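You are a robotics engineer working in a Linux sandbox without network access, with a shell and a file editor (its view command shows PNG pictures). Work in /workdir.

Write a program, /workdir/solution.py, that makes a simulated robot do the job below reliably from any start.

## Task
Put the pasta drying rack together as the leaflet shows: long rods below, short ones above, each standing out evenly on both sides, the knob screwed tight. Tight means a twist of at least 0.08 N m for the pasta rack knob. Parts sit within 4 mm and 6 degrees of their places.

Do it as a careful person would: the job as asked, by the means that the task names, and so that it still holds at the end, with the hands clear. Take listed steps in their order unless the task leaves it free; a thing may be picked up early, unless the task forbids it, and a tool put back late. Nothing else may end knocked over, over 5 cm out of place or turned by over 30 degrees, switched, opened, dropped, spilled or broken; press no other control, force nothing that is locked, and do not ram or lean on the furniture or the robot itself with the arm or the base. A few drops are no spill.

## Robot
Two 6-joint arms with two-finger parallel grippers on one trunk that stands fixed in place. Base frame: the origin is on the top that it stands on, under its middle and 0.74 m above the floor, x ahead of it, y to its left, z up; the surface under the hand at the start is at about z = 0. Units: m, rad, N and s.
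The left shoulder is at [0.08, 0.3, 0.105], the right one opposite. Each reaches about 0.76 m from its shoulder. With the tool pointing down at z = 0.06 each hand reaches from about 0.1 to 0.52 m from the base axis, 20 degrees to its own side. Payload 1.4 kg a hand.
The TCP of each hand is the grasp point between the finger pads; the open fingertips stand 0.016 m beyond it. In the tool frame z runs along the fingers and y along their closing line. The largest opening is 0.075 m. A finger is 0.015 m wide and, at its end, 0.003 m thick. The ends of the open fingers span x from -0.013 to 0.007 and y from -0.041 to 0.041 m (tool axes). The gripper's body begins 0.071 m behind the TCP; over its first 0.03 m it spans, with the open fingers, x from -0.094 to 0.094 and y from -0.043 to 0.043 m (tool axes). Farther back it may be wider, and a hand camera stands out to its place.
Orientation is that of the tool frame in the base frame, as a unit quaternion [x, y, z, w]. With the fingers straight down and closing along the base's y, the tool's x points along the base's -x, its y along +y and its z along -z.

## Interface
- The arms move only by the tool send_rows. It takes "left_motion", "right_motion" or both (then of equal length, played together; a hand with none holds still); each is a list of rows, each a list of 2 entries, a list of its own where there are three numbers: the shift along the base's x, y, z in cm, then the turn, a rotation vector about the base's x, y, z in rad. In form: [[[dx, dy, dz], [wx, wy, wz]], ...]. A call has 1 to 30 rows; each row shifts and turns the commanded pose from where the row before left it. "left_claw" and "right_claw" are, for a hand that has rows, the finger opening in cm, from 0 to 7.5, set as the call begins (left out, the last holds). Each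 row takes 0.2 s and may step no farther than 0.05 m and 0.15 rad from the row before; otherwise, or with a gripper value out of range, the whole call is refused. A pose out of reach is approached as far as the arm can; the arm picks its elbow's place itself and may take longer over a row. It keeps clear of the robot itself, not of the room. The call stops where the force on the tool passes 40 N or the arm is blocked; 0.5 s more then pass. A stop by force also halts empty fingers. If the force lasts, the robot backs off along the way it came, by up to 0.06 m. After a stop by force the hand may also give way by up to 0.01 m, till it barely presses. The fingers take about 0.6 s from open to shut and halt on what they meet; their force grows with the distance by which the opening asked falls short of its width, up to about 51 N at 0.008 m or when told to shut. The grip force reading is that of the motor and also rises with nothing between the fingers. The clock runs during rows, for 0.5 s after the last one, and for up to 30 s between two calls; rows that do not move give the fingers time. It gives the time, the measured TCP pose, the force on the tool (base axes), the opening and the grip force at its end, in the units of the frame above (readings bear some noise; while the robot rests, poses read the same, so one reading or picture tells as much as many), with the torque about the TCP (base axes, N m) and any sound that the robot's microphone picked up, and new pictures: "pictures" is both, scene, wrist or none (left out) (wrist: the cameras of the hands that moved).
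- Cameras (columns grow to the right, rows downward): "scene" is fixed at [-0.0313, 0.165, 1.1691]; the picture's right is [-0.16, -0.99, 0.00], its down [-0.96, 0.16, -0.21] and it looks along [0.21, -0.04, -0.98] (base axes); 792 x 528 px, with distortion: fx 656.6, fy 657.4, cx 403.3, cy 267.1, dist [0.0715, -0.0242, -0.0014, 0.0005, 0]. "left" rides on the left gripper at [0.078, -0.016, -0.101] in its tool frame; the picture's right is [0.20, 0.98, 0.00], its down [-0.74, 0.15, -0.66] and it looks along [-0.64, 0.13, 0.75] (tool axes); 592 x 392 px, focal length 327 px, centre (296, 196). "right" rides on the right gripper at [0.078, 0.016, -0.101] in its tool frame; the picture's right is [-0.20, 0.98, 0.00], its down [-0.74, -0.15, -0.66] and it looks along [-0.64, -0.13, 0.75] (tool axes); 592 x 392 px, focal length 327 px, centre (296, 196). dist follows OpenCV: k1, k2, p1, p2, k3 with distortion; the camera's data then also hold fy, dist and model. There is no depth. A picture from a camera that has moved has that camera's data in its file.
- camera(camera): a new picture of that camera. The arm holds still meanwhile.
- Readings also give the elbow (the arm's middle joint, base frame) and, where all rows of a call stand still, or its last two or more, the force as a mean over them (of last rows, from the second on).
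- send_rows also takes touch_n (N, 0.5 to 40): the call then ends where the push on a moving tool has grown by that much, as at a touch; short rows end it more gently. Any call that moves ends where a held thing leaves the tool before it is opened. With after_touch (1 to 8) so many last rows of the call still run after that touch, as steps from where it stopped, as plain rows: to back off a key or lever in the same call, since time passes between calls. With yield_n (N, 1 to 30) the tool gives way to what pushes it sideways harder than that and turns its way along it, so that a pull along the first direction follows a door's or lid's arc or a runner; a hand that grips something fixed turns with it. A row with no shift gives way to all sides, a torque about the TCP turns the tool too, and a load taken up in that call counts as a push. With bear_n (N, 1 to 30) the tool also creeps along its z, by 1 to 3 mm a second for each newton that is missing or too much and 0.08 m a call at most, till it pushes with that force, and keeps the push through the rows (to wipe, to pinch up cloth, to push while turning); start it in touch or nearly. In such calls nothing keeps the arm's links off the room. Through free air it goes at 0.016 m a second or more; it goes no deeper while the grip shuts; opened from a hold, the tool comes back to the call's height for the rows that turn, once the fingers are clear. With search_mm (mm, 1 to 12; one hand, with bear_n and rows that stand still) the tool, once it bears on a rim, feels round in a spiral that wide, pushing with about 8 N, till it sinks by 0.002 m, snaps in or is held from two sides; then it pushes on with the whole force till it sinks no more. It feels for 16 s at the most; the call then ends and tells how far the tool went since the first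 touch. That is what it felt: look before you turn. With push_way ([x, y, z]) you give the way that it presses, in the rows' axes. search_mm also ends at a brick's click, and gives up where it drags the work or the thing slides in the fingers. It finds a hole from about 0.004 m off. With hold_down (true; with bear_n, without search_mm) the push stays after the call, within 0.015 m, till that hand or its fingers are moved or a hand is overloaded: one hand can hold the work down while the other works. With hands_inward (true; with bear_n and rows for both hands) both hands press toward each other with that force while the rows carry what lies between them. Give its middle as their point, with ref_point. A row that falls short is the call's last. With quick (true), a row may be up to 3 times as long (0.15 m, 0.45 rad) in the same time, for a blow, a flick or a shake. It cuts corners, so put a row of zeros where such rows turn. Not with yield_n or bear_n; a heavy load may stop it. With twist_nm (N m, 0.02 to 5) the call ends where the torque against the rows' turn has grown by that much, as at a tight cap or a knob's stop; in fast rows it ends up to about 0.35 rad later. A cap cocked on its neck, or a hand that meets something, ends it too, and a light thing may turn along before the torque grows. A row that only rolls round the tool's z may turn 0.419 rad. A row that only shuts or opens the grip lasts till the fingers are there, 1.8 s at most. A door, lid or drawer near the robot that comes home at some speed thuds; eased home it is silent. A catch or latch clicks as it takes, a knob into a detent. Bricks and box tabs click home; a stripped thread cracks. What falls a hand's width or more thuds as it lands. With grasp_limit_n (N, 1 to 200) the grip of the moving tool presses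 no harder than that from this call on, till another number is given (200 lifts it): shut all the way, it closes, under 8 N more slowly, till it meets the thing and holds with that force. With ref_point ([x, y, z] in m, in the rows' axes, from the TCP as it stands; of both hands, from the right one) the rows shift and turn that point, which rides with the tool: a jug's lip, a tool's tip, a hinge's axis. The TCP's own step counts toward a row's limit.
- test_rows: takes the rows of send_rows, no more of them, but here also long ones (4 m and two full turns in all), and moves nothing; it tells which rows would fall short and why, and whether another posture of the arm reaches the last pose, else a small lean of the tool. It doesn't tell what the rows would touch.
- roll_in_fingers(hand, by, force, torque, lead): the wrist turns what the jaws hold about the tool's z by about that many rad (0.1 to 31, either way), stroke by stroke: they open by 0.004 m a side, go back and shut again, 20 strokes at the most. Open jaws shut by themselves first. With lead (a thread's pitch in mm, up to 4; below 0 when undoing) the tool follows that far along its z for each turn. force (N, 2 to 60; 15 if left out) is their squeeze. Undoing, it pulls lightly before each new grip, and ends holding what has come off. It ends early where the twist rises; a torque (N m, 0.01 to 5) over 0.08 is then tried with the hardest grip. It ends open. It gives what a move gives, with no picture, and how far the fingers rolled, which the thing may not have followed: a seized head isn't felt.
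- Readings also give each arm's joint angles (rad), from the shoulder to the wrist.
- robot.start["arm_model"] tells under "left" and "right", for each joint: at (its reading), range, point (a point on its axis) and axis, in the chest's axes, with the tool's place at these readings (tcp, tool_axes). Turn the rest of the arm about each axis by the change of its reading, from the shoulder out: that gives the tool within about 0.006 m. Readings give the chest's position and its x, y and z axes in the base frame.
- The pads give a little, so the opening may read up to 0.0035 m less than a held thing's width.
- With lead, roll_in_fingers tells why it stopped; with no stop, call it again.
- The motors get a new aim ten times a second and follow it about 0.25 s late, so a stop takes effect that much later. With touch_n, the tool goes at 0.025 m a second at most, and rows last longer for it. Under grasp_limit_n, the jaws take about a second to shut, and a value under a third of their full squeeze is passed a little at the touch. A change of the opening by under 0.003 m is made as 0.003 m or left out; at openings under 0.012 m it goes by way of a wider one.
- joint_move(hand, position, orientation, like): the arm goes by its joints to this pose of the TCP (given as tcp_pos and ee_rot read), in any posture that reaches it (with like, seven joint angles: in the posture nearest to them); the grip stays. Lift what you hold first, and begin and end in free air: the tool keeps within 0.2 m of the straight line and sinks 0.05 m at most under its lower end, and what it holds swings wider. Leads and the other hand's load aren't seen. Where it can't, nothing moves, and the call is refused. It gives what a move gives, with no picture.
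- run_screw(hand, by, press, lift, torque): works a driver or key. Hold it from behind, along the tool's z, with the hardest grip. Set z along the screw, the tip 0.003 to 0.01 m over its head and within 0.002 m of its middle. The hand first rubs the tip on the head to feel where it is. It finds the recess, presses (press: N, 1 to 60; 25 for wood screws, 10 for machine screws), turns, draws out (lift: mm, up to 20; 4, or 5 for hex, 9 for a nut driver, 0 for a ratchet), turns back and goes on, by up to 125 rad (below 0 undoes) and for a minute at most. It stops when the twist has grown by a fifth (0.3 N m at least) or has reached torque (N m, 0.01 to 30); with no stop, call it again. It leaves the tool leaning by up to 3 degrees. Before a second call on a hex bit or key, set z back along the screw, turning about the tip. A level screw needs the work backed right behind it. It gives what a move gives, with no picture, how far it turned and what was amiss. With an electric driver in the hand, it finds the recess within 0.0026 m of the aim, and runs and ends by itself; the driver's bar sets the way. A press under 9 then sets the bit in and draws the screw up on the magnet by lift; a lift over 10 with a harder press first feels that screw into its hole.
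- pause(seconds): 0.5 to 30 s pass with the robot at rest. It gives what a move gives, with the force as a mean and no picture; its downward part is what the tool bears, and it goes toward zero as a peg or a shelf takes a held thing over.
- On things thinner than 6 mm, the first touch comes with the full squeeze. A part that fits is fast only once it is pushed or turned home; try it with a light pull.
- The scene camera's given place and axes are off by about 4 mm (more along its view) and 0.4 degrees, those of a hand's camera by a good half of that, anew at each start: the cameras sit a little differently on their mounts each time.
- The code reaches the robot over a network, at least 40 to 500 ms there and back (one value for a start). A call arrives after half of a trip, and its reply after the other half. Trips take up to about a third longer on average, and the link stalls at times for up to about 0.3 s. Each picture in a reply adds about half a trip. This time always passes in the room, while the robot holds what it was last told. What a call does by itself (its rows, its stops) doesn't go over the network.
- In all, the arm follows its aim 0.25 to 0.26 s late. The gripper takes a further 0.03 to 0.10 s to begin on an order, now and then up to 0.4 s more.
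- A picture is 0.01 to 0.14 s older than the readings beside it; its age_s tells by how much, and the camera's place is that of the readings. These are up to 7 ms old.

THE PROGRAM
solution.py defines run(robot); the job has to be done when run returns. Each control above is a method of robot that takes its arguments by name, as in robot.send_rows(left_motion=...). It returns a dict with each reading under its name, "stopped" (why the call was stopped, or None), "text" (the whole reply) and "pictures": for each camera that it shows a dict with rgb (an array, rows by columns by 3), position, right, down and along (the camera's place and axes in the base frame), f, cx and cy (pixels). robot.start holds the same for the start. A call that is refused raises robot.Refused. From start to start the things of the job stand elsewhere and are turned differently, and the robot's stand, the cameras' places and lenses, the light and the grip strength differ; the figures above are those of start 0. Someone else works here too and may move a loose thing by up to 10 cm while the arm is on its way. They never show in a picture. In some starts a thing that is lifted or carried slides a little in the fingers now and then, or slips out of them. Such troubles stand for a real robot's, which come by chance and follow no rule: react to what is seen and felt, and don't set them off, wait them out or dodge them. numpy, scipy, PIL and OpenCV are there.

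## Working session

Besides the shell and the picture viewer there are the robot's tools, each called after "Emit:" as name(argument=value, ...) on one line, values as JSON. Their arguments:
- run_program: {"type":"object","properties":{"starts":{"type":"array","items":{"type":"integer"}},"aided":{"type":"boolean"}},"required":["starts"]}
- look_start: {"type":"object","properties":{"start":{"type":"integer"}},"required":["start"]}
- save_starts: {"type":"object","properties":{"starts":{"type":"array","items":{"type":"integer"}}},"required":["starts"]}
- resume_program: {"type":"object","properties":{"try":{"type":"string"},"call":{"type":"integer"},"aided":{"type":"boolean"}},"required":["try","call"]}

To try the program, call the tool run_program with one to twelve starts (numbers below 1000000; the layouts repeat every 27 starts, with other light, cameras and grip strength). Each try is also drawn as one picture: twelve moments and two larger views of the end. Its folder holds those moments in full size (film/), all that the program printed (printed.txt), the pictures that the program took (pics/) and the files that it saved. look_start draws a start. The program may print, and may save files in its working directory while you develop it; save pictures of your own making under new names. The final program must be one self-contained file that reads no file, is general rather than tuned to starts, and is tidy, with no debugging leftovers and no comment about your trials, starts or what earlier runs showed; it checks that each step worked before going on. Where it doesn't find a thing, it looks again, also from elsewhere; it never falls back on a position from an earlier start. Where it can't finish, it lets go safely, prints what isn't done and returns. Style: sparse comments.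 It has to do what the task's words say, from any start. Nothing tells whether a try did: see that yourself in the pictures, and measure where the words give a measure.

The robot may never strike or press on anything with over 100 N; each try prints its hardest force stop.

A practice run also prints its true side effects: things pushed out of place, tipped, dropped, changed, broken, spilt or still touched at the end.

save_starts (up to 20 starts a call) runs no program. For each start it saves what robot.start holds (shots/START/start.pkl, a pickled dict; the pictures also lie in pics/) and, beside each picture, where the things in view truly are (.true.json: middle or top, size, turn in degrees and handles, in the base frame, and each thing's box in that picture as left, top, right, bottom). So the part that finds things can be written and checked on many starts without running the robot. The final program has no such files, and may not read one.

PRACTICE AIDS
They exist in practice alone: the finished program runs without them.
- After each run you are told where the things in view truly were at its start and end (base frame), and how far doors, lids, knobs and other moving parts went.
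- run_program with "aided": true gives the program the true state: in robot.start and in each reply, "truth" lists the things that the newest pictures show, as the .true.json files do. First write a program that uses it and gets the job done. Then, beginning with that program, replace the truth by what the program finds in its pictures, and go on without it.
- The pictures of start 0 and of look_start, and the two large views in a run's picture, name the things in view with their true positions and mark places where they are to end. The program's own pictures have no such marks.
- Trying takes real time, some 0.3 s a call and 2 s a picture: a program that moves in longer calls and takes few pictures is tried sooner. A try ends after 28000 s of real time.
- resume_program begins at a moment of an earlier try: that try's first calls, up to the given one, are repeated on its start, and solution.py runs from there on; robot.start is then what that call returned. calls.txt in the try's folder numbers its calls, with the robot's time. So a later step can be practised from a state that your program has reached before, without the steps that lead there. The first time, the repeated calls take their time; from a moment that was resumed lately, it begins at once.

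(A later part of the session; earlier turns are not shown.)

```bash
cd /workdir && cat dev/src/g*.py dev/src/h*.py
```

```text
# ---------------------------------------------------------------- finding the parts

TABLE = lattice(np.arange(0, 0.72, 0.006), np.arange(-0.8, 0.8, 0.006), [0])


def from_above(sight, _):
    return 2 * ramp(sight[:, 2], 0.8, 0.3)


class Bench(Cell):
    """The cell with the rack's parts, and how to find them."""

    def __init__(self, robot):
        super().__init__(robot)
        self.foot, self.post, self.knob = self.add('foot', Foot()), self.add('post', Post()), self.add('knob', Knob())
        long, short = Rod(LONG), Rod(SHORT)
        self.rods = [self.add('long rod', long) for _ in range(4)] + [self.add('short rod', short) for _ in range(3)]
        self.rests = [self.add('long rods', Rest(LONG, 4)), self.add('short rods', Rest(SHORT, 3))]
        self.leaflet = self.add('leaflet', Leaflet())
        self.rack, self.unsure = [self.foot], {self.post, self.knob}

    def survey(self):
        scenes = [self.picture()]
        for arm in self.arms:
            if self.foot.known or arm.pose[2, 3] > 0.2:
                self.park(arm)
            else:
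                arm.glide(shift([-0.08, 0, 0.03]) @ arm.pose, 1)
                arm.drive(np.linspace(arm.joints, PARKS[0], 20))
        scenes.append(self.picture())
        self.find(self.foot, scenes[:], 0.25 * EX, 0.45, least=0.4)
        views = scenes + [view for arm in self.arms for view in self.study_rack(5, arm)[-2:]]
        self.track(self.picture(), self.foot)
        for view in scenes:
            view.pose = self.scene_camera.pose
        middle = self.foot.pose[:3, 3]
        self.find(self.leaflet, views, middle + [0.25, 0.25, 0], least=0.62)
        for rest, rods, side in zip(self.rests, (self.rods[:4], self.rods[4:]), (1, -1)):
            self.find(rest, views, middle + 0.3 * side * EY)
            for rod, T in zip(rods, rest.pose @ rest.shape.seats):
                rod.put(T, level_doubt(T, rod.shape, [2, 2, 0.3], [0.1, 0.1, 0.4]), rest)
        self.find(self.post, views, middle + [0.2, -0.25, 0])
        self.find(self.knob, views, middle - 0.35 * EY)
        self.widen_bounds()

    def widen_bounds(self):
        """The table is free as far out as things lie on it, and a little beyond."""
        spots = np.vstack([carry(thing.pose, thing.shape.solids[0]) for thing in self.things])
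        self.bounds[0, 1:] = min(self.bounds[0, 1], -0.55, spots[:, 1].min() - 0.15), -1
        self.bounds[1, :2] = 0.72, max(self.bounds[1, 1], spots[:, 1].max() + 0.05)

    def find(self, thing, views, near, within=0.8, least=0.5):
        """Scans the views for the thing, and adds views of the likeliest unseen places until it shows."""
        shape = thing.shape
        family = self.rack if thing is self.foot else [other for other in self.things if thing in (other, other.parent)]
        if shape.colour != 'wood':
            family += self.rests
        places = TABLE[norm((TABLE - near)[:, :2], axis=1) < within]
        hope = np.exp(-norm(places - near, axis=1) / 0.25)
        for _ in range(10):
            for view in views:
                view.blank([other for other in self.things if other.known and other not in family])
            T, score = scan_table(views, shape, places)
            if score > least:
                return thing.put(T, level_doubt(T, shape, [10, 10, 0.2], [0.05, 0.05, 3]))
            seen = sum(sample(view.free, view.project(places)[0]) * (1 if view.camera.parent else 0.3) for view in views)
            hint = 3 * (norm((places - carry(T, shape.middle))[:, :2], axis=1) < 0.02) if score > 0.3 else 0
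            spot = places[np.argmax(hope * (1 + hint) / (seen + 0.3))]
            hope *= ramp(norm(places - spot, axis=1), -0.01, 0.2)
            views.append(self.look_at(spot + lathe([(0.06, 0), (0.15, 0)], 8), (0.3, 0.7), from_above))
        raise Setback(f'the {thing.name} cannot be found')

    def search(self, thing, **how):
        """Finds a thing that is not where it was."""
        near, views = carry(thing.pose, thing.shape.middle) * [1, 1, 0], [self.picture()]
        for arm in self.arms:
            if not arm.busy:
                self.park(arm)
        self.find(thing, views + [self.picture()], near, **how)

    def study_rack(self, count, arm=None):
        """Fits the rack, and with it the arms' errors, to so many unlike views; gives them."""
        views, postures = [], []

        def dislike(sight, q):
            slant = from_above(sight, q) if len(self.rack) == 1 else 2 * abs(sight[:, 2] - 0.5)
            return slant + sum(1.6 * np.exp(-norm(q - p, axis=1)) for p in postures)

        for _ in range(count + 4):
            near = len(views) > 1
            profile = [(0.02, FOOT_HEIGHT), (0.06 if near else 0.1, FOOT_HEIGHT)] + [(0.02, 0.12), (0.02, 0.22)] * (len(self.rack) > 1)
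            view = self.look_at(carry(self.foot.pose, lathe(profile, 8)), (0.18 if near else 0.25, 0.55), dislike, arm)
            postures.append(view.camera.parent.joints)
            if self.track_rack(view).keys() & {self.foot, self.post}:
                views.append(view)
            else:
                self.search(self.foot, within=0.3, least=0.4)
            if len(views) == count:
                self.unsure.discard(self.foot)
                return views
        raise Setback('the foot is not where it was seen')

    def track_rack(self, view):
        """Fits the rack to the view, however it has been turned; gives the matches."""
        for thing in self.rack[1:]:
            thing.loosen(spread([0.1, 0.1, 0.3], 0.5) if thing in self.rods else spread([0.05, 0.05, 0], 0.15))  # play
        before, foot = self.belief.state, self.foot
        if not self.track(view, *self.rack[:2]):
            foot.loosen(spread([25, 25, 0], 0))
            pushed = self.belief.state
            if self.track(view, *self.rack[:2]):
                before = pushed
        rods, scores = [rod for rod in self.rods if rod in self.rack], []
        for _ in range(60):
            holes = Match(view, self.rack[:2][-1], self.rack, 2).share(HOLE_RIM)
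            scores.append(holes + sum(rate([view], rod.shape, rod.pose) for rod in rods))
            foot.displace(turn(Z, 3 * DEG))

        def attempt(steps):
            self.belief.state = before
            if steps:
                foot.displace(turn(Z, 3 * DEG * ((steps + 42) % 60 - 42)))
                foot.loosen(spread([3, 3, 0], [0, 0, 6]))
            seen = self.track(view, *self.rack)
            return sum(match.share() + match.share(HOLE_RIM) + match.ends() / 2 for match in seen.values()), seen, self.belief.state

        guesses = {0, np.argmax(scores) * (max(scores) > 1.1 * scores[0] + 0.05)}
        _, matches, self.belief.state = max(map(attempt, guesses), key=lambda guess: guess[0])
        view.pose = view.camera.pose
        return matches

    def lose(self, thing):
        """Takes it that the thing has fallen, most likely straight down."""
        thing.put(slide(Z, REST_HEIGHT - carry(thing.pose, thing.shape.middle)[2]) @ thing.pose, spread(10, 3))
        self.unsure.add(thing)

    def locate(self, thing):
        if thing not in self.unsure:
            return
        if thing is self.foot:
            self.study_rack(2)
        elif not self.study(thing):
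            self.search(thing)
            if not self.study(thing):
                raise Setback(f'it is not clear how the {thing.name} lies')
        self.unsure.discard(thing)

    def study(self, thing):
        """Looks at a loose part from unlike sides until two views agree on how it lies."""
        shape, sights, seen = thing.shape, [], False
        for _ in range(5):
            points = carry(thing.pose, np.vstack(shape.balls[:, None, :3] + 0.015 * np.vstack([np.eye(3), -np.eye(3)])))
            view = self.look_round(points, EZ, 0.6 if thing is self.knob else 0.8, sights, (0.16, 0.45))
            before = self.belief.state

            def merit(T):
                self.belief.state = before
                if T is not None:
                    thing.put(T, level_doubt(T, shape, [12, 12, 8], 4))
                match = self.track(view, thing).get(thing)
                if not match:
                    return 0
                return match.share(OUTLINE) + match.share(HOLE_RIM) + rate([view], shape, thing.pose) + 0.06 * (T is None)

            best = max([None] * seen + shape.lookalikes(thing.pose), key=merit)
            if merit(best):
                if best is None:
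                    thing.ground()
                    return True
                seen = True
            elif not seen:
                break
        return False


# ---------------------------------------------------------------- handling the parts

Plan = namedtuple('Plan', 'score arm hold symmetry way')
NO_PLAN = Plan(0, None, None, None, None)
RUN_UP, LIFT = 0.055, 0.06


def lowering(T):
    return slide(Z, np.array([LIFT, 0.002])) @ T


def picking(T, obstacles):
    return [(T, 0, obstacles), (T, RUN_UP, obstacles), (lowering(T)[0], 0, obstacles)]


class Planner(Bench):
    """Chooses arms and holds, and what to move first where none will do."""

    def reach(self, arm, shape, holds, stages, touch=None):
        """For each hold, the ease of its worst stage under the best of the shape's symmetries, and that symmetry.

        A stage is a pose of the part, how far the hand stands back from it, and the obstacles; it grips at the first.
        With things that it may touch, the part counts as a load.
        """
        G = shape.symmetries[:, None] @ holds
        hands = np.array([T @ G @ slide(Z, -back) for T, back, _ in stages])
        load = place_balls(inverse(G), NO_BALLS if touch is None else shape.balls)
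        how = dict(touch=touch or (), strangers=place_balls(shift(shoulder(-arm.side)), ARM_COLUMN))
        ease = arm.room(hands).min(0)
        for i, opening in [*enumerate([shape.jaws[0]] * len(stages)), (0, shape.width)]:
            able = ease > 0
            ease[able] = np.minimum(ease[able], self.ease(arm, hands[i][able], stages[i][2], load[able], opening=opening, **how))
        return ease.max(0), shape.symmetries[ease.argmax(0)]

    def plan_carry(self, thing, T, ways, rack_move=np.eye(4), rough=False):
        """The best way to pick the thing up at T and lead it along one of the ways."""
        shape, obstacles, plans = thing.shape, self.obstacles(thing, rack_move=rack_move), [NO_PLAN]
        worth = (1 - shape.costs) * np.where(shape.firm, 1, 0.5 * rough)
        holds, worth = shape.holds[worth > 0], worth[worth > 0]
        for arm in self.arms:
            pick, first = self.reach(arm, shape, holds, picking(T, obstacles))
            able = np.flatnonzero(pick > 0)
            for way in ways if len(able) else ():
                stages = [(rack_move @ W, 0, obstacles) for W in way] + [(rack_move @ way[-1], 0.02, obstacles)]
                lead, last = self.reach(arm, shape, holds[able], stages, self.rack)
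                scores = np.minimum(1.3 * pick[able], lead) * worth[able]
                i = scores.argmax()
                plans.append(Plan(scores[i], arm, holds[able[i]], first[able[i]], way @ last[i]))
        return max(plans, key=lambda plan: plan.score)

    def plan_guide(self, thing, way, whole_rack=False):
        """The best way to take hold of a part of the rack and guide it along a way."""
        shape, plans = thing.shape, [NO_PLAN]
        stages = [(T, 0, self.obstacles(thing, rack_move=T @ inverse(way[0]) if whole_rack else np.eye(4)))
                  for T in way[np.linspace(0, len(way) - 1, 5).astype(int)]]
        for arm in self.arms:
            ease, first = self.reach(arm, shape, shape.holds, stages + [(thing.pose, RUN_UP, stages[0][2])])
            scores = ease * (1 - shape.costs) * shape.firm
            i = scores.argmax()
            plans.append(Plan(scores[i], arm, shape.holds[i], first[i], way @ first[i]))
        return max(plans, key=lambda plan: plan.score)

    def elbow_room(self, balls, *without):
        """The least gap from the balls to the robot's fixed parts and to the things."""
        fixed = np.vstack([BODY] + [arm.balls()[ARM_END - 2:] for arm in self.arms])
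        gaps = [thing.shape.distance(carry(inverse(T), balls[..., :3])) - balls[..., 3] for thing, T in self.obstacles(*without).items()]
        return np.min(gaps + [ball_gaps(balls, fixed)], (0, -1))

    def rack_fits(self, T):
        """Whether a whole rack could turn on the spot with its foot at T."""
        sweep = np.c_[lathe([(LONG / 2, 0.085), (LONG / 2, 0.125)], 32), np.full(64, ROD_RADIUS)]
        return self.elbow_room(place_balls(T, sweep), *self.rack) > 0.015

    def rack_moves(self):
        """Shifts and turns of the rack on the table, the smaller ones mostly first."""
        steps = lattice(np.arange(-3, 5) * 0.03, np.arange(-3, 4) * 0.03, np.arange(-3, 4) * 25 * DEG)
        ends = shift(steps * [1, 1, 0]) @ self.foot.pose @ turn(Z, steps[:, 2])
        rim = np.c_[ring(FOOT_RADIUS - 0.01, 0.015, 40), np.full(40, 0.01)]
        gaps = [self.elbow_room(place_balls(shift(steps * [s, s, 0]) @ self.foot.pose, rim), *self.rack) for s in (0, 0.3, 0.6, 1)]
        free = (np.min(gaps, 0) > np.minimum(gaps[0] - 0.001, 0.015)) & self.rack_fits(ends)
        efforts = (12 * norm(steps[:, :2], axis=1) + 0.5 * abs(steps[:, 2])) * self.dice.uniform(1, 2.5, len(steps))
        return [ends[i] @ inverse(self.foot.pose) for i in np.argsort(efforts) if free[i] and efforts[i]]

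    def free_spots(self, thing, count):
        shape, n = thing.shape, 3000
        spots = (shift(self.dice.uniform((0.1, -0.4, 0), (0.55, 0.4, 0), (n, 3))) @ turn(Z, self.dice.uniform(0, 2 * np.pi, n))
                 @ self.dice.choice(shape.restings, n))
        return spots[self.elbow_room(place_balls(spots, shape.balls), thing) > 0.03][:count]

    def plan_change(self, thing, ways, least):
        """A move of the rack, or else of the thing, after which a carry would score over least: handle and plan."""
        handle, moves, spots = self.rack[:2][-1], [np.eye(4), *self.rack_moves()], [thing.pose, *self.free_spots(thing, 300)]

        @cache
        def drag(i):
            return self.plan_guide(handle, line(handle.pose, moves[i] @ handle.pose), True)

        @cache
        def relay(j):
            return self.plan_carry(thing, thing.pose, [lowering(spots[j])], rough=True)

        def options():
            yield from ((i, 0) for i in range(1, len(moves))[:130])
            within_reach = list(itertools.islice((j for j in range(1, len(spots)) if relay(j).score > 0.03), 40))
            yield from ((0, j) for j in within_reach if handle is not self.foot or self.rack_fits(self.foot.pose))
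            yield from zip(range(1, len(moves)), within_reach * 4)

        best = least, None, NO_PLAN
        for tried, (i, j) in enumerate(options()):
            score = self.plan_carry(thing, spots[j], ways, moves[i]).score
            if score > best[0] and j:
                score = min(score, 3 * relay(j).score)
            if score > best[0] and i:
                score = min(score, 3 * drag(i).score)
            if score > best[0]:
                best = (score, handle, drag(i)) if i else (score, thing, relay(j))
            if best[1] and best[0] > max(0.55 - tried / 400, 0.3):
                break
        return best[1:]


class Hands(Planner):
    """Taking hold of parts, showing them to the cameras and letting them go."""

    def take(self, thing, plan):
        arm, (wide, tight) = plan.arm, thing.shape.jaws
        thing.displace(plan.symmetry)
        for rider in self.things:
            if rider.parent is thing:
                rider.local = inverse(plan.symmetry) @ rider.local

        def hand(back):
            return thing.pose @ plan.hold @ slide(Z, -back)

        self.reserve(arm, [hand(0), hand(RUN_UP), *(plan.way @ plan.hold if thing in self.rack else lowering(hand(0)))])
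        self.move(arm, arm.posture(hand(RUN_UP)), opening=OPEN)
        for back, opening in ((0.028, OPEN), (0, wide)):
            view = self.picture(arm)
            if thing not in (self.track_rack(view) if thing in self.rack else self.track(view, thing)):
                raise Setback(f'the {thing.name} is not where it was seen')
            arm.busy = True
            if not back:
                arm.set_jaws(opening)
            arm.glide(hand(back), 0.3)
            if back:
                arm.settle(hand(back), 0.0015, arm.pose[:3, 2])
        arm.set_jaws(tight)
        if not tight and abs(arm.opening - thing.shape.width) > 0.005:
            raise Setback(f'the hand missed the {thing.name}')

    def grasp(self, thing, plan):
        self.take(thing, plan)
        thing.attach(plan.arm, spread(0.5 if thing in self.rack else 1.5, 1.5))
        plan.arm.held = thing

    def lift(self, thing, plan):
        self.grasp(thing, plan)
        plan.arm.glide(slide(Z, LIFT) @ plan.arm.pose, 0.4)
        self.check_hold(plan.arm)

    def check_hold(self, arm):
        """Sees how the thing sits in the fingers, also with the other hand's camera where the own one is not enough."""
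        thing, sights = arm.held, []
        arm.doubt_hold(1.5, 4)
        view, points = self.picture(arm), thing.shape.balls[:, :3]
        while not (self.track(view, thing) and max(thing.doubt_from(arm, end).max() for end in points[[0, -1]]) < 0.005):
            if len(sights) == 3:
                raise Setback(f'it is not clear how the {thing.name} sits in the fingers')
            arm.doubt_hold(2 * len(sights), 8 * len(sights))
            view = self.look_round(carry(thing.pose, points), thing.pose[:3, 2], 0, sights + [arm.pose[:3, 2]], (0.2, 0.55))
            sights.append(unit(view.pose[:3, 3] - arm.pose[:3, 3]))

    def release(self, arm, onto=None):
        """Opens the hand and draws it back the freest way."""
        thing, arm.held = arm.held, None
        if thing:
            thing.attach(onto, spread(2, 2))
        in_socket = self.foot.shape.distance(carry(inverse(self.foot.pose) @ arm.pose, 0.012 * EZ)) == 0
        arm.set_jaws(0 if in_socket else min(arm.opening + 0.028, OPEN))
        leans = np.array([0, 20, -20, 40, -40, 60, -60][:1 if in_socket else 7]) * DEG
        hands = arm.pose @ shift(np.array([0.015, 0.03, 0.045])[:, None, None] * -turn(Y, leans)[:, :3, 2])
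        ease = np.minimum.accumulate(self.ease(arm, hands, self.obstacles(), touch=(), strangers=self.other(arm).balls()))
        merit = ease - 0.2 * abs(leans) + [[0], [0.3], [0.6]] - 9 * (np.minimum.accumulate(arm.room(hands)) < -0.3)
        arm.busy, arm.claim = False, NO_BALLS
        if merit.max() > -5:
            arm.glide(np.concatenate(hands)[merit.argmax()], 0.4)

    def lay_down(self, arm, spot):
        thing = arm.held
        self.reserve(arm, arm.holding(lowering(spot)))
        self.move(arm, arm.posture(arm.holding(lowering(spot)[0])))
        self.track(self.picture(arm), thing)
        arm.glide(arm.holding(slide(Z, -0.002) @ spot), 0.3)
        self.release(arm)
        self.unsure.add(thing)

    def guide(self, thing, plan, press=0):
        """Takes hold of a part of the rack, moves it as the plan's way does and lets go."""
        change, arm = inverse(plan.way[0]) @ plan.way, plan.arm
        self.take(thing, plan)
        arm.follow(thing.pose @ change @ inverse(thing.seen_from(arm)), 0.3, press=press)
        if thing is self.rack[:2][-1] and not press:
            end = thing.pose @ change[-1] @ self.foot.seen_from(thing)
            self.foot.put(shift(end[:3, 3] * [1, 1, 0]) @ turn(Z, bearing(end[:3, 0])), spread([6, 6, 0.2], [0.05, 0.05, 6]))
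            self.unsure.add(self.foot)
        else:
            thing.displace(change[-1])
        self.release(arm)

    def keep_knob_in_reach(self):
        """Stands the knob elsewhere if the finished rack could bar the way to it."""
        knob, shape = self.knob, self.knob.shape

        def access(T):
            stages = picking(T, {**self.obstacles(knob, *self.rods), Crown: self.foot.pose})
            return max(self.reach(arm, shape, shape.holds, stages)[0].max() for arm in self.arms)

        if knob not in self.rack and access(knob.pose) < 0.05:
            self.at_hand = knob
            self.locate(knob)
            spots = (T for T in self.free_spots(knob, 300) if T[2, 2] > 0.9 and access(T) > 0.65)
            plan = self.plan_carry(knob, knob.pose, [lowering(T) for T in itertools.islice(spots, 25)])
            if plan.score > 0.1:
                self.lift(knob, plan)
                self.lay_down(plan.arm, plan.way[-1])

    def fetch(self, thing, base, ways):
        """Lifts the thing in a hold that can lead it along one of the ways on the base; gives the arm and that way."""
        for changes_left in range(4, -1, -1):
            self.locate(self.foot)
            self.locate(thing)
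            plan = self.plan_carry(thing, thing.pose, base.pose @ ways)
            score = plan.score * (base is not self.foot or self.rack_fits(self.foot.pose))
            if score > 0.25 or not changes_left:
                break
            handle, change = self.plan_change(thing, base.pose @ ways, 1.5 * score)
            if handle is thing:
                self.lift(thing, change)
                self.lay_down(change.arm, change.way[-1])
            elif handle:
                self.guide(handle, change)
            else:
                break
        if not plan.score:
            raise Setback(f'no hand can bring the {thing.name} to its place')
        way = inverse(base.pose) @ plan.way
        self.lift(thing, plan)
        return plan.arm, way
```

```bash
cd /workdir && cat dev/src/i*.py; cat dev/x10.py
```

```text
# ---------------------------------------------------------------- the job

class Joint:
    """A held part that goes along its z (sense +1 or -1) into its place on a base; depth 0 is where they first meet."""

    def __init__(self, arm, base, mouth, sense, tip):
        self.arm, self.thing, self.base, self.mouth, self.sense, self.tip = arm, arm.held, base, mouth, sense, tip * EZ

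    @property
    def onward(self):
        return self.sense * (self.base.pose @ self.mouth)[:3, 2]

    def hand(self, depth, change=np.eye(4)):
        return self.arm.holding(self.base.pose @ self.mouth @ slide(Z, self.sense * depth) @ change)

    def progress(self):
        """How deep the part's tip is, and how far off the line."""
        off = carry(inverse(self.mouth) @ self.thing.seen_from(self.base), self.tip) - self.tip
        return self.sense * off[2], norm(off[:2])

    def settle(self, depth, within):
        self.arm.settle(self.hand(depth), within, self.onward, carry(self.thing.seen_from(self.arm), self.tip))


class Job(Hands):
    def glance(self, joint, view):
        """Fits the held part and the rack to the view; tells whether both sides of the joint showed."""
        seen = self.track(view, joint.thing, *self.rack)
        return joint.thing in seen and joint.base in seen

    def present(self, joint, stroke, slant, within):
        """Lines the held part up just short of its place, as seen from unlike sides."""
        arm, thing, sights, good = joint.arm, joint.thing, [], 0

        def doubt():
            return thing.doubt_from(joint.base, joint.tip)[:2].max()

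        self.reserve(arm, joint.hand(np.linspace(-0.025, stroke, 6)))
        self.move(arm, arm.posture(joint.hand(-0.025)))
        arm.doubt_hold(1, 2)
        self.glance(joint, self.picture(arm))
        while good < 2 or doubt() > within + 0.0002 * len(sights):
            if len(sights) == min(good + 3, 7):
                raise Setback(f'the {thing.name} cannot be seen at its place')
            mouth = carry(joint.base.pose @ joint.mouth, joint.tip)
            points = np.vstack([mouth - np.outer([0.004, 0.008, 0.015, 0.025, 0.04, 0.07], joint.onward),
                                mouth + lattice([-0.015, 0.015], [-0.015, 0.015], [-0.02, 0.02])[::2], mouth + on_axis(-0.04, 0.04)])
            if self.glance(joint, self.look_round(points, -joint.onward, slant, sights)):
                good += 1
                joint.settle(-0.007, 0.002)
        self.glance(joint, self.picture(self.other(arm)))
        self.glance(joint, self.picture(arm))
        joint.settle(-0.004, within)

    def enter(self, joint, stroke, slant):
        """Lowers the held part until it has found its way in, feeling round where it catches."""
        arm, round_trip = joint.arm, np.linspace(0, 4 * np.pi, 40)
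        for _ in range(3):
            self.present(joint, stroke, slant, 0.0005)
            arm.glide(joint.hand(0.007), 0.08)
            for radius in (0.0015, 0.003, None):
                if joint.progress()[0] > 0.003:
                    joint.thing.loosen(spread(1, 1))
                    self.glance(joint, self.picture(self.other(arm)))
                    depth, off = joint.progress()
                    if depth > 0.003 and off < 0.003:
                        return
                if radius:
                    wiggle = shift(radius * np.c_[np.cos(round_trip), np.sin(round_trip), 0 * round_trip])
                    arm.follow(joint.hand(0.009, wiggle @ turn(Z, 10 * radius * np.sin(2.5 * round_trip))), 0.06)
                    arm.glide(joint.hand(0.009), 0.06)
            arm.glide(joint.hand(-0.025), 0.3)
        raise Setback(f'the {joint.thing.name} does not go in')

    def leave(self, joint, place, doubt):
        """Lets go of a part that is in its joint, and takes it to be near its place on the base."""
        self.rack.append(joint.thing)
        joint.arm.held = None
        self.foot.loosen(spread([1.5, 1.5, 0], [0, 0, 1.5]))
        joint.thing.put(joint.base.pose @ place, doubt, joint.base)
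        self.release(joint.arm)

    def measure(self, thing, points, axis, slant):
        """Looks at a part of the rack until its place along its own axis is sure. If the rack shows without it, it is loose."""
        sights, good, missing = [], 0, 0
        thing.loosen(spread([0, 0, 3], 0.5))
        while len(sights) < good + 4:
            view = self.look_round(carry(thing.pose, points), axis, slant, sights, (0.16, 0.5))
            seen = self.track_rack(view)
            good += thing in seen and seen[thing].ends() > 0.65
            missing += thing.parent in seen and thing not in seen and rate([view], thing.shape, thing.pose) < 0.2
            if good > 3 or good > 1 and thing.doubt_from(thing.parent)[2] < 0.0007:
                return
        if missing > 2 and not good:
            self.rack.remove(thing)
            self.lose(thing)
        raise Setback(f'the {thing.name} does not show in its place')

    def fit_post(self):
        post, foot, seat = self.post, self.foot, slide(Z, FOOT_HEIGHT)
        self.at_hand = post
        if post not in self.rack:
            arm, way = self.fetch(post, foot, seat @ slide(Z, np.array([[0.045, 0.02, 0]])))
            joint = Joint(arm, foot, way[-1] @ slide(Z, TENON_LENGTH), -1, -TENON_LENGTH)
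            self.enter(joint, TENON_LENGTH, 0.5)
            try:
                arm.glide(joint.hand(TENON_LENGTH), 0.15, press=4)
                arm.glide(joint.hand(TENON_LENGTH), press=22)
            finally:
                self.leave(joint, way[-1], spread([0.3, 0.3, 0], 0.6))
        self.measure(post, lathe([(0.05, 0), (0.01, 0.06), (0.01, 0.15)], 6), EZ, 0.4)
        height = post.seen_from(foot)[2, 3] - FOOT_HEIGHT
        if height > 0.002:
            self.guide(post, self.plan_slide(post, -height), press=26)
            raise Setback(f'the post stood {height / MM:.0f} mm too high')

    def plan_slide(self, thing, by):
        plan = self.plan_guide(thing, thing.pose @ slide(Z, np.linspace(0, by, 20)))
        if not plan.score:
            raise Setback(f'no hand can get at the {thing.name}')
        return plan

    def hole(self, rod, level):
        """The middle of that hole in the rod's axes."""
        return carry(self.post.seen_from(rod), HOLES[level][:3, 3])

    def rod_at(self, level):
        return next((rod for rod in self.rods if rod in self.rack and norm(self.hole(rod, level)[:2]) < 0.013), None)

    def fit_rod(self, level, within=0.003):
        """Sees to it that a rod stands out evenly from that hole; tells whether it needed no correction."""
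        if not self.rod_at(level):
            self.thread_rod(level)
        rod = self.at_hand = self.rod_at(level)
        for count in range(4):
            self.measure(rod, on_axis(*np.array([-1.1, -1, -0.9, 0, 0.9, 1, 1.1]) * rod.shape.half), rod.pose[:3, 2], 0)
            if abs(self.hole(rod, level)[2]) < min(within + 0.0004 * count, 0.003):
                return not count
            plan = self.plan_slide(rod, self.hole(rod, level)[2])
            self.grasp(rod, plan)
            self.rack.remove(rod)
            self.push_rod(Joint(plan.arm, self.post, rod.seen_from(self.post), 1, 0), self.hole(rod, level)[2])
        raise Setback(f'the {rod.name} does not get even')

    def mend_rods(self, count):
        """Sees to those of the lowest rods that have been pushed far off since they were fitted."""
        for level in range(count):
            if not self.rod_at(level) or abs(self.hole(self.rod_at(level), level)[2]) > 0.008:
                self.attempt(self.fit_rod, level)

    def even_rods(self):
        """Measures all rods again and corrects them, until a whole round needs no correction."""
        for within in (0.002, 0.0025, 0.003, 0.003, 0.003):
            if all([self.attempt(self.fit_rod, level, within) for level in range(len(HOLES))]):
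                return
        raise Setback('the rods do not stay even')

    def thread_rod(self, level):
        self.mend_rods(level)
        self.keep_knob_in_reach()
        post, shape = self.post, self.rods[level].shape
        stroke = shape.half + POST_FLAT
        ways = HOLES[level] @ turn(X, np.array([[0], [np.pi]])) @ slide(Z, np.linspace(-stroke - 0.025, 0, 5))
        self.locate(self.foot)
        loose = [rod for rod in self.rods if rod.shape is shape and rod not in self.rack]
        for rod in loose:
            self.locate(rod)
        rod = self.at_hand = max(loose, key=lambda rod: self.plan_carry(rod, rod.pose, post.pose @ ways).score + 20 * rod.pose[2, 3])
        arm, way = self.fetch(rod, post, ways)
        joint = Joint(arm, post, way[-1] @ slide(Z, -stroke), 1, shape.half)
        for _ in range(3):
            self.present(joint, stroke, 0.3, 0.0008)
            arm.glide(joint.hand(0.016), 0.08)
            if self.has_entered(joint):
                break
            arm.glide(joint.hand(-0.025), 0.2)
            self.jolt(post)
        else:
            raise Setback(f'the {rod.name} does not go in')
        self.push_rod(joint, stroke)

    def push_rod(self, joint, depth):
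        """Slides the held rod to that depth, aiming beyond it by what friction holds back, and lets go."""
        arm, aim = joint.arm, depth
        try:
            if depth > 0.06:
                arm.glide(joint.hand(0.045), 0.1)
            for _ in range(4):
                arm.glide(joint.hand(aim), 0.2)
                self.foot.loosen(spread([1, 1, 0], [0, 0, 0.5]))
                self.glance(joint, self.picture(arm))
                short = depth - joint.progress()[0]
                if abs(short) < 0.0008:
                    break
                aim += np.clip(short, -0.003, 0.003)
        finally:
            self.leave(joint, joint.mouth @ slide(Z, joint.progress()[0]), spread([0.4, 0.4, 0], 1))

    def has_entered(self, joint):
        """Whether the rod's tip is inside the post, rather than pushing it away."""
        view = self.picture(self.other(joint.arm))
        before, least = self.belief.state, max(joint.progress()[0] - 0.004, 0.008)
        self.foot.loosen(spread([5, 5, 1], 1.5))
        joint.thing.loosen(spread(1, 1))
        deep = self.post in self.track(view, *self.rack) and joint.progress()[0] > least
        in_line = joint.thing in self.track(view, joint.thing) and joint.progress()[1] < 0.006
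        self.belief.state = before
        return deep and in_line

    def fit_knob(self):
        self.mend_rods(len(HOLES))
        knob = self.at_hand = self.knob
        if knob not in self.rack:
            self.start_knob()
        self.measure(knob, lathe([(0.016, z) for z in (-0.06, -0.02, 0, 0.03)], 4), EZ, 0.2)
        plans = [self.plan_guide(knob, knob.pose @ turn(Z, np.linspace(half, -half, 31) * DEG)) for half in (60, 52, 45, 38, 30, 20)]
        plan = next((plan for plan in plans if plan.score > 0.2), plans[-1])
        if not plan.score:
            raise Setback('no hand can turn the knob')
        self.tighten(plan)

    def start_knob(self):
        """Sets the knob on the stud and turns it until the thread has taken it."""
        top = POST_LENGTH + STUD_LENGTH
        way = slide(Z, top - np.array([-0.025, THREAD_DEPTH, THREAD_DEPTH, THREAD_DEPTH])) @ turn(Z, np.array([0, 0, -30, -60]) * DEG)
        arm, way = self.fetch(self.knob, self.post, way[None])
        joint = Joint(arm, self.post, way[0] @ slide(Z, -0.025), -1, 0)
        self.enter(joint, THREAD_DEPTH, 0.1)
        try:
            hands = joint.hand(THREAD_DEPTH + 0.001, turn(Z, np.arange(0, -120, -3) * DEG))
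            able = (self.ease(arm, hands, self.obstacles(), touch=self.rack) > 0.1) & (arm.room(hands @ slide(Z, -0.02)) > 0)
            hands = hands[:max(20, np.cumprod(able).sum())]
            self.reserve(arm, hands[::4])
            arm.follow(hands, 0.4, press=2)
        finally:
            self.leave(joint, slide(Z, top - THREAD_DEPTH), spread([0.3, 0.3, 0], 1))

    def tighten(self, plan):
        """Turns the knob stroke by stroke. It is tight once it drags the rack round, pressed on the table as that is."""
        knob, arm = self.knob, plan.arm
        stroke = inverse(plan.way[len(plan.way) // 2]) @ plan.way @ plan.hold
        self.reserve(arm, plan.way[::3] @ plan.hold)
        self.park(self.other(arm), place_balls(self.foot.pose, np.array([[0, 0, z, LONG / 2] for z in (0.08, 0.16, 0.22)])))
        self.take(knob, plan)
        heading, dragged = turn(Z, bearing(knob.pose[:3, 0])), 0

        def hands():
            return shift(knob.pose[:3, 3]) @ heading @ stroke

        for count in range(int(9 * 2 * np.pi / gap(stroke[0], stroke[-1])[1])):
            before = self.foot.pose
            arm.follow(hands()[0 if count else len(stroke) // 2:], 0.9, press=3)
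            arm.set_jaws(0.05)
            self.foot.loosen(spread([1, 1, 0], [0, 0, 1]))
            knob.loosen(spread([0, 0, 0.3], 0))
            if len(self.track_rack(self.picture(arm))) < 2:
                raise Setback('the rack is not where it was seen')
            dragged = dragged + 1 if spin_of(inverse(before) @ self.foot.pose)[2] < -5 * DEG else 0
            if dragged > 1 and knob.seen_from(self.post)[2, 3] < POST_LENGTH + 0.003:
                return self.release(arm)
            arm.follow(hands()[::-1], 1.2)
            arm.learn(hands()[0])
            arm.set_jaws(0)
        raise Setback('the knob does not get tight')

    def recover(self):
        """Frees the hands after a setback, and doubts what they were working on."""
        self.unsure |= {self.foot, self.at_hand} - {None, *self.rack[1:]}
        for arm in self.arms:
            thing, arm.held = arm.held, None
            if thing:
                arm.set_jaws(0)
                arm.held = thing
            if arm.lost_hold():
                self.lose(thing)
                arm.held, arm.busy, arm.claim = None, False, NO_BALLS
            elif thing:
                self.lay_aside(arm)
            elif arm.busy:
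                self.release(arm)

    def lay_aside(self, arm):
        thing, obstacles = arm.held, self.obstacles()
        self.jolt(thing)
        self.track(self.picture(arm), thing)
        spots = np.concatenate(self.free_spots(thing, 200)[:, None] @ thing.shape.symmetries)
        ease = np.minimum(*(self.ease(arm, arm.holding(slide(Z, height) @ spots), obstacles, touch=()) for height in (LIFT, 0.008)))
        self.lay_down(arm, spots[ease.argmax()])

    def stand_clear(self):
        for arm in self.arms:
            self.park(arm)

    def attempt(self, step, *arguments, tries=8):
        """Repeats the step until it works; gives its answer if it did at once."""
        for count in range(1, tries + 1):
            try:
                if count > 1 or any(arm.busy for arm in self.arms):
                    self.recover()
                return step(*arguments) and count == 1
            except Setback as setback:
                if count == tries:
                    raise Defeat(setback) from setback
                print(f'{setback}; trying again')


def run(robot):
    job = Job(robot)
    steps = [('finding the parts', job.survey), ('the post', job.fit_post),
             *((f'rod {level + 1}', job.fit_rod, level) for level in range(len(HOLES))),
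             ('the knob', job.fit_knob), ('the last check of the rods', job.even_rods)]
    try:
        while steps:
            job.attempt(*steps[0][1:])
            del steps[0]
    except Defeat as defeat:
        print(f"Not done ({defeat}): {', '.join(name for name, *_ in steps)}.")
    try:
        job.attempt(job.stand_clear)
    except Defeat as defeat:
        print(f'The hands are not clear: {defeat}.')
def brief():
    return ' '.join(f"{t['name'].split()[-1] if 'rod' not in t['name'] else t['name'][0]+'rod'}({t['centre'][0]*1e3:.0f},{t['centre'][1]*1e3:.0f},{t['centre'][2]*1e3:.0f} y{t['yaw']:.0f} t{t['tilt']:.0f})" for t in _G['truth'] or [] if 'rest' not in t['name'] and 'leaf' not in t['name'] and ('rod' not in t['name'] or abs(t['centre'][2] - 0.018) > 0.0015))
def _wrap(cls, name, pre=None, post=None):
    f = getattr(cls, name)
    def g(s, *a, **k):
        if pre: log(name, pre(s, *a, **k))
        r = f(s, *a, **k)
        if post: log(name, 'done', post(s, r, *a, **k))
        return r
    setattr(cls, name, g)
def _trace():
    P = lambda p: f'{p.arm.name} {p.score:.2f} hold {pp(p.hold)}'
    _wrap(Hands, 'lift', lambda s, t, p: f'{t.name} {P(p)}', lambda s, r, t, p: f'{pp(inverse(t.seen_from(p.arm)))} w {p.arm.opening*1e3:.1f}')
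    _wrap(Hands, 'guide', lambda s, t, p, press=0: f'{t.name} {P(p)} by {pp(inverse(p.way[0]) @ p.way[-1])}')
    _wrap(Hands, 'lay_down', lambda s, a, T: f'{a.name} {pp(T)}')
    _wrap(Hands, 'release', lambda s, a, onto=None: a.name)
    _wrap(Cell, 'park', lambda s, a, *_: a.name)
    _wrap(Bench, 'search', lambda s, t, **k: t.name)
    _wrap(Bench, 'study', lambda s, t: t.name, lambda s, r, t: f'{r} {pp(t.pose)}')
    pr = lambda j: f'progress {np.round(np.array(j.progress()) * 1e3, 1)} doubt {np.round(j.thing.doubt_from(j.base, j.tip) * 1e3, 2)}'
    _wrap(Job, 'glance', None, lambda s, r, j, v: f'{r} {pr(j)}')
    _wrap(Joint, 'settle', None, lambda j, r, *a: pr(j))
    _wrap(Job, 'present', lambda s, j, *a: j.thing.name)
    _wrap(Job, 'has_entered', lambda s, j: pr(j), lambda s, r, j: r)
    _wrap(Job, 'push_rod', lambda s, j, d: f'{j.arm.name} {d*1e3:.1f}')
    _wrap(Job, 'leave', lambda s, j, *a: pr(j))
    _wrap(Job, 'recover', lambda s: '')
    _wrap(Job, 'measure', lambda s, t, *a: t.name, lambda s, r, t, *a: f'{pp(t.seen_from(t.parent))} foot {pp(s.foot.pose)}\n      TRUTH {brief()}')
    _init = Setback.__init__
    def init(s, *a): _init(s, *a); log('SETBACK', *a, '@', '/'.join(f.name for f in _tb.extract_stack()[-7:-1] if f.name != 'g'), '\n      TRUTH', brief())
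    Setback.__init__ = init
    _attempt = Job.attempt
    def attempt(s, step, *a, **k):
        t0 = _time.process_time(); r = _attempt(s, step, *a, **{**k, 'tries': TRIES}); checkpoint(s, step.__name__ + ''.join(map(str, a[:1])) + 'b' * (s.knob in s.rack and bool(a))); return r
    Job.attempt = attempt
_run = run
TRIES = 4
def run(robot):
    _instrument(); _trace()
    try: _run(_Rec(robot))
    except Exception: log(_tb.format_exc()); print(_tb.format_exc()[-600:])
```

```bash
cd /workdir && cat dev/harness.py && cat dev/sub.py dev/at.py dev/sb.sh && ls runs/032_start64 | head -30
```

```text
# ================================================================ DEV HARNESS
import pickle as _pk, time as _time, os as _os, traceback as _tb
np.set_printoptions(precision=4, suppress=True, linewidth=200)
class _Pick(_pk.Pickler):
    def persistent_id(s, o):
        if isinstance(o, _Rec): return 'ROBOT'
        if isinstance(o, type) and globals().get(o.__name__) is o and o.__module__ == Thing.__module__: return o.__name__
class _Unpick(_pk.Unpickler):
    def persistent_load(s, n): return _G.get('robot') if n == 'ROBOT' else globals()[n]
def _save(name, o):
    with open(name, 'wb') as f: _Pick(f, 2).dump(o)
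def _load(name): return _Unpick(open(name, 'rb')).load()
_G = dict(n=0, pic=0, t=0, truth=None)
class _Rec:
    def __init__(s, r): s.r = r; s.start = r.start; s.Refused = r.Refused; _G['robot'] = s; _G['truth'] = r.start.get('truth')
    def __getattr__(s, name):
        def f(**k):
            o = getattr(s.r, name)(**k); _G['n'] += 1; _G['t'] = o.get('time_s', _G['t']); _G['last'] = o
            if o.get('truth'): _G['truth'] = o['truth']
            odd = {a: b for a, b in o.items() if b is not None and a not in ('text', 'truth', 'pictures', 'time_s') and not a.startswith(('left_', 'right_', 'chest')) and 'joints allow' not in a}
            if odd and name != 'camera': log('  !!', odd)
            return o
        return f
def log(*a):
    with open('log.txt', 'a') as f: print(f"[{_G['n']} {_G['t']:.0f}s]", *a, file=f)
def overlay(view, matches, sc=2):
    im = cv2.resize(np.clip(view.rgb, 0, 255).astype(np.uint8)[:, :, ::-1], None, fx=sc, fy=sc, interpolation=cv2.INTER_CUBIC)
    for m in matches:
        uv = view.project(carry(m.thing.pose, m.points))[0]; r = m.misfit()[0]
        for u, ok in zip(uv, m.found & (abs(r) < 1.2)):
            cv2.circle(im, tuple(int(c) for c in np.round(((u.clip(-999, 9999) + 0.5) * sc - 0.5) * 8)), 8 if sc > 1 else 4, (0, 255, 0) if ok else (255, 0, 255), -1, cv2.LINE_AA, 3)
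    return im
def _instrument():
    global fit
    _fit, _picture = fit, Cell.picture
    def picture(self, arm=None):
        v = _picture(self, arm); _G['pic'] += 1; v.id = _G['pic']; v.fits = 0
        _os.makedirs('dbg', exist_ok=True); _save(f'dbg/{v.id:03d}.pkl', (self, v.camera, _G['last']))
        cv2.imwrite(f'dbg/{v.id:03d}.jpg', overlay(v, [], 1)); return v
    def fit2(view, things, others, *a, **k):
        before = [inverse(view.camera.pose) @ t.pose for t in things]
        ms, s = _fit(view, things, others, *a, **k); view.fits += 1
        log(f'   fit {view.id}.{view.fits} {view.camera.name} surprise {s:.0f}', ' | '.join(f"{m.thing.name} n{len(m.kind)} {m.share(OUTLINE):.2f}/{m.ends() if isinstance(m.thing.shape, Rod) else m.share(HOLE_RIM):.2f} d{gap(b, inverse(view.pose) @ m.thing.pose)[0] * 1e3:.1f}" for m, b in zip(ms, before)))
        cv2.imwrite(f'dbg/{view.id:03d}.jpg' if view.fits == 1 else f'dbg/{view.id:03d}_{view.fits}.jpg', overlay(view, ms)); return ms, s
    fit, Cell.picture = fit2, picture
def checkpoint(job, name):
    _save(f"ck_{name}.pkl", job); log('CHECKPOINT', name)
def truth(name):
    return [(t['centre'], t['yaw'], t['tilt']) for t in _G['truth'] or [] if t['name'].endswith(name)]
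def restore(robot, path):
    _instrument(); _Rec(robot); b = _load('/workdir/runs/' + path + '.pkl'); b = b[0] if isinstance(b, tuple) else b; b.__class__ = Job
    for a in b.arms: a.note(robot.start)
    return b
def pp(T): return np.round(np.r_[T[:3, 3] * 1e3, spin_of(T) / DEG], 1)
def trace_settle():
    _send = Arm.send
    def send(s, aims, *a, **k):
        before = s.read.copy(); r = _send(s, aims, *a, **k)
        log('      send', s.name[0], len(aims), 'lead', np.round((joints_for(s.side, aims[-2]) - before) * 1e3, 1), 'rest', np.round((joints_for(s.side, aims[-1]) - before) * 1e3, 1), 'went', np.round((s.read - before) * 1e3, 1)); return r
    Arm.send = send
def sub(f,a,b):
    import glob
    f=f if '/' in f else glob.glob(f'/workdir/dev/src/{f}_*.py')[0]
    s=open(f).read(); assert s.count(a)==1,(f,s.count(a),a); open(f,'w').write(s.replace(a,b))
exec(open('/workdir/dev/lib.py').read())
import re
def pic_at(run,call):
    """number of the first picture taken at or after the call"""
    n=0
    for l in open(f'runs/{run}/calls.txt'):
        m=re.match(r'\s*(\d+)',l)
        if m and 'camera' in l:
            n+=1
            if int(m[1])>=call: return n
    return n
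#!/bin/bash
for d in runs/$1_*; do echo "${d#runs/$1_start}: $(grep -h "SETBACK" $d/log.txt | grep -v "off its place" | sed 's/SETBACK the //; s/ @ attempt\// @/; s/stopped: stopped in row [0-9]* ([a-z]* hand)//; s/; the commanded pose is now the measured one//; s/ [0-9]*s\]/]/; s/\/drive\/send//' | cut -c1-130 | tr '\n' ' ')"; done
calls.txt
ck_even_rods.pkl
ck_fit_knob.pkl
ck_fit_post.pkl
ck_fit_rod0.pkl
ck_fit_rod0b.pkl
ck_fit_rod1.pkl
ck_fit_rod1b.pkl
ck_fit_rod2.pkl
ck_fit_rod2b.pkl
ck_fit_rod3.pkl
ck_fit_rod3b.pkl
ck_fit_rod4.pkl
ck_fit_rod4b.pkl
ck_fit_rod5.pkl
ck_fit_rod5b.pkl
ck_fit_rod6.pkl
ck_fit_rod6b.pkl
ck_stand_clear.pkl
ck_survey.pkl
dbg
film
film.png
log.txt
pics
printed.txt
solution.py
```

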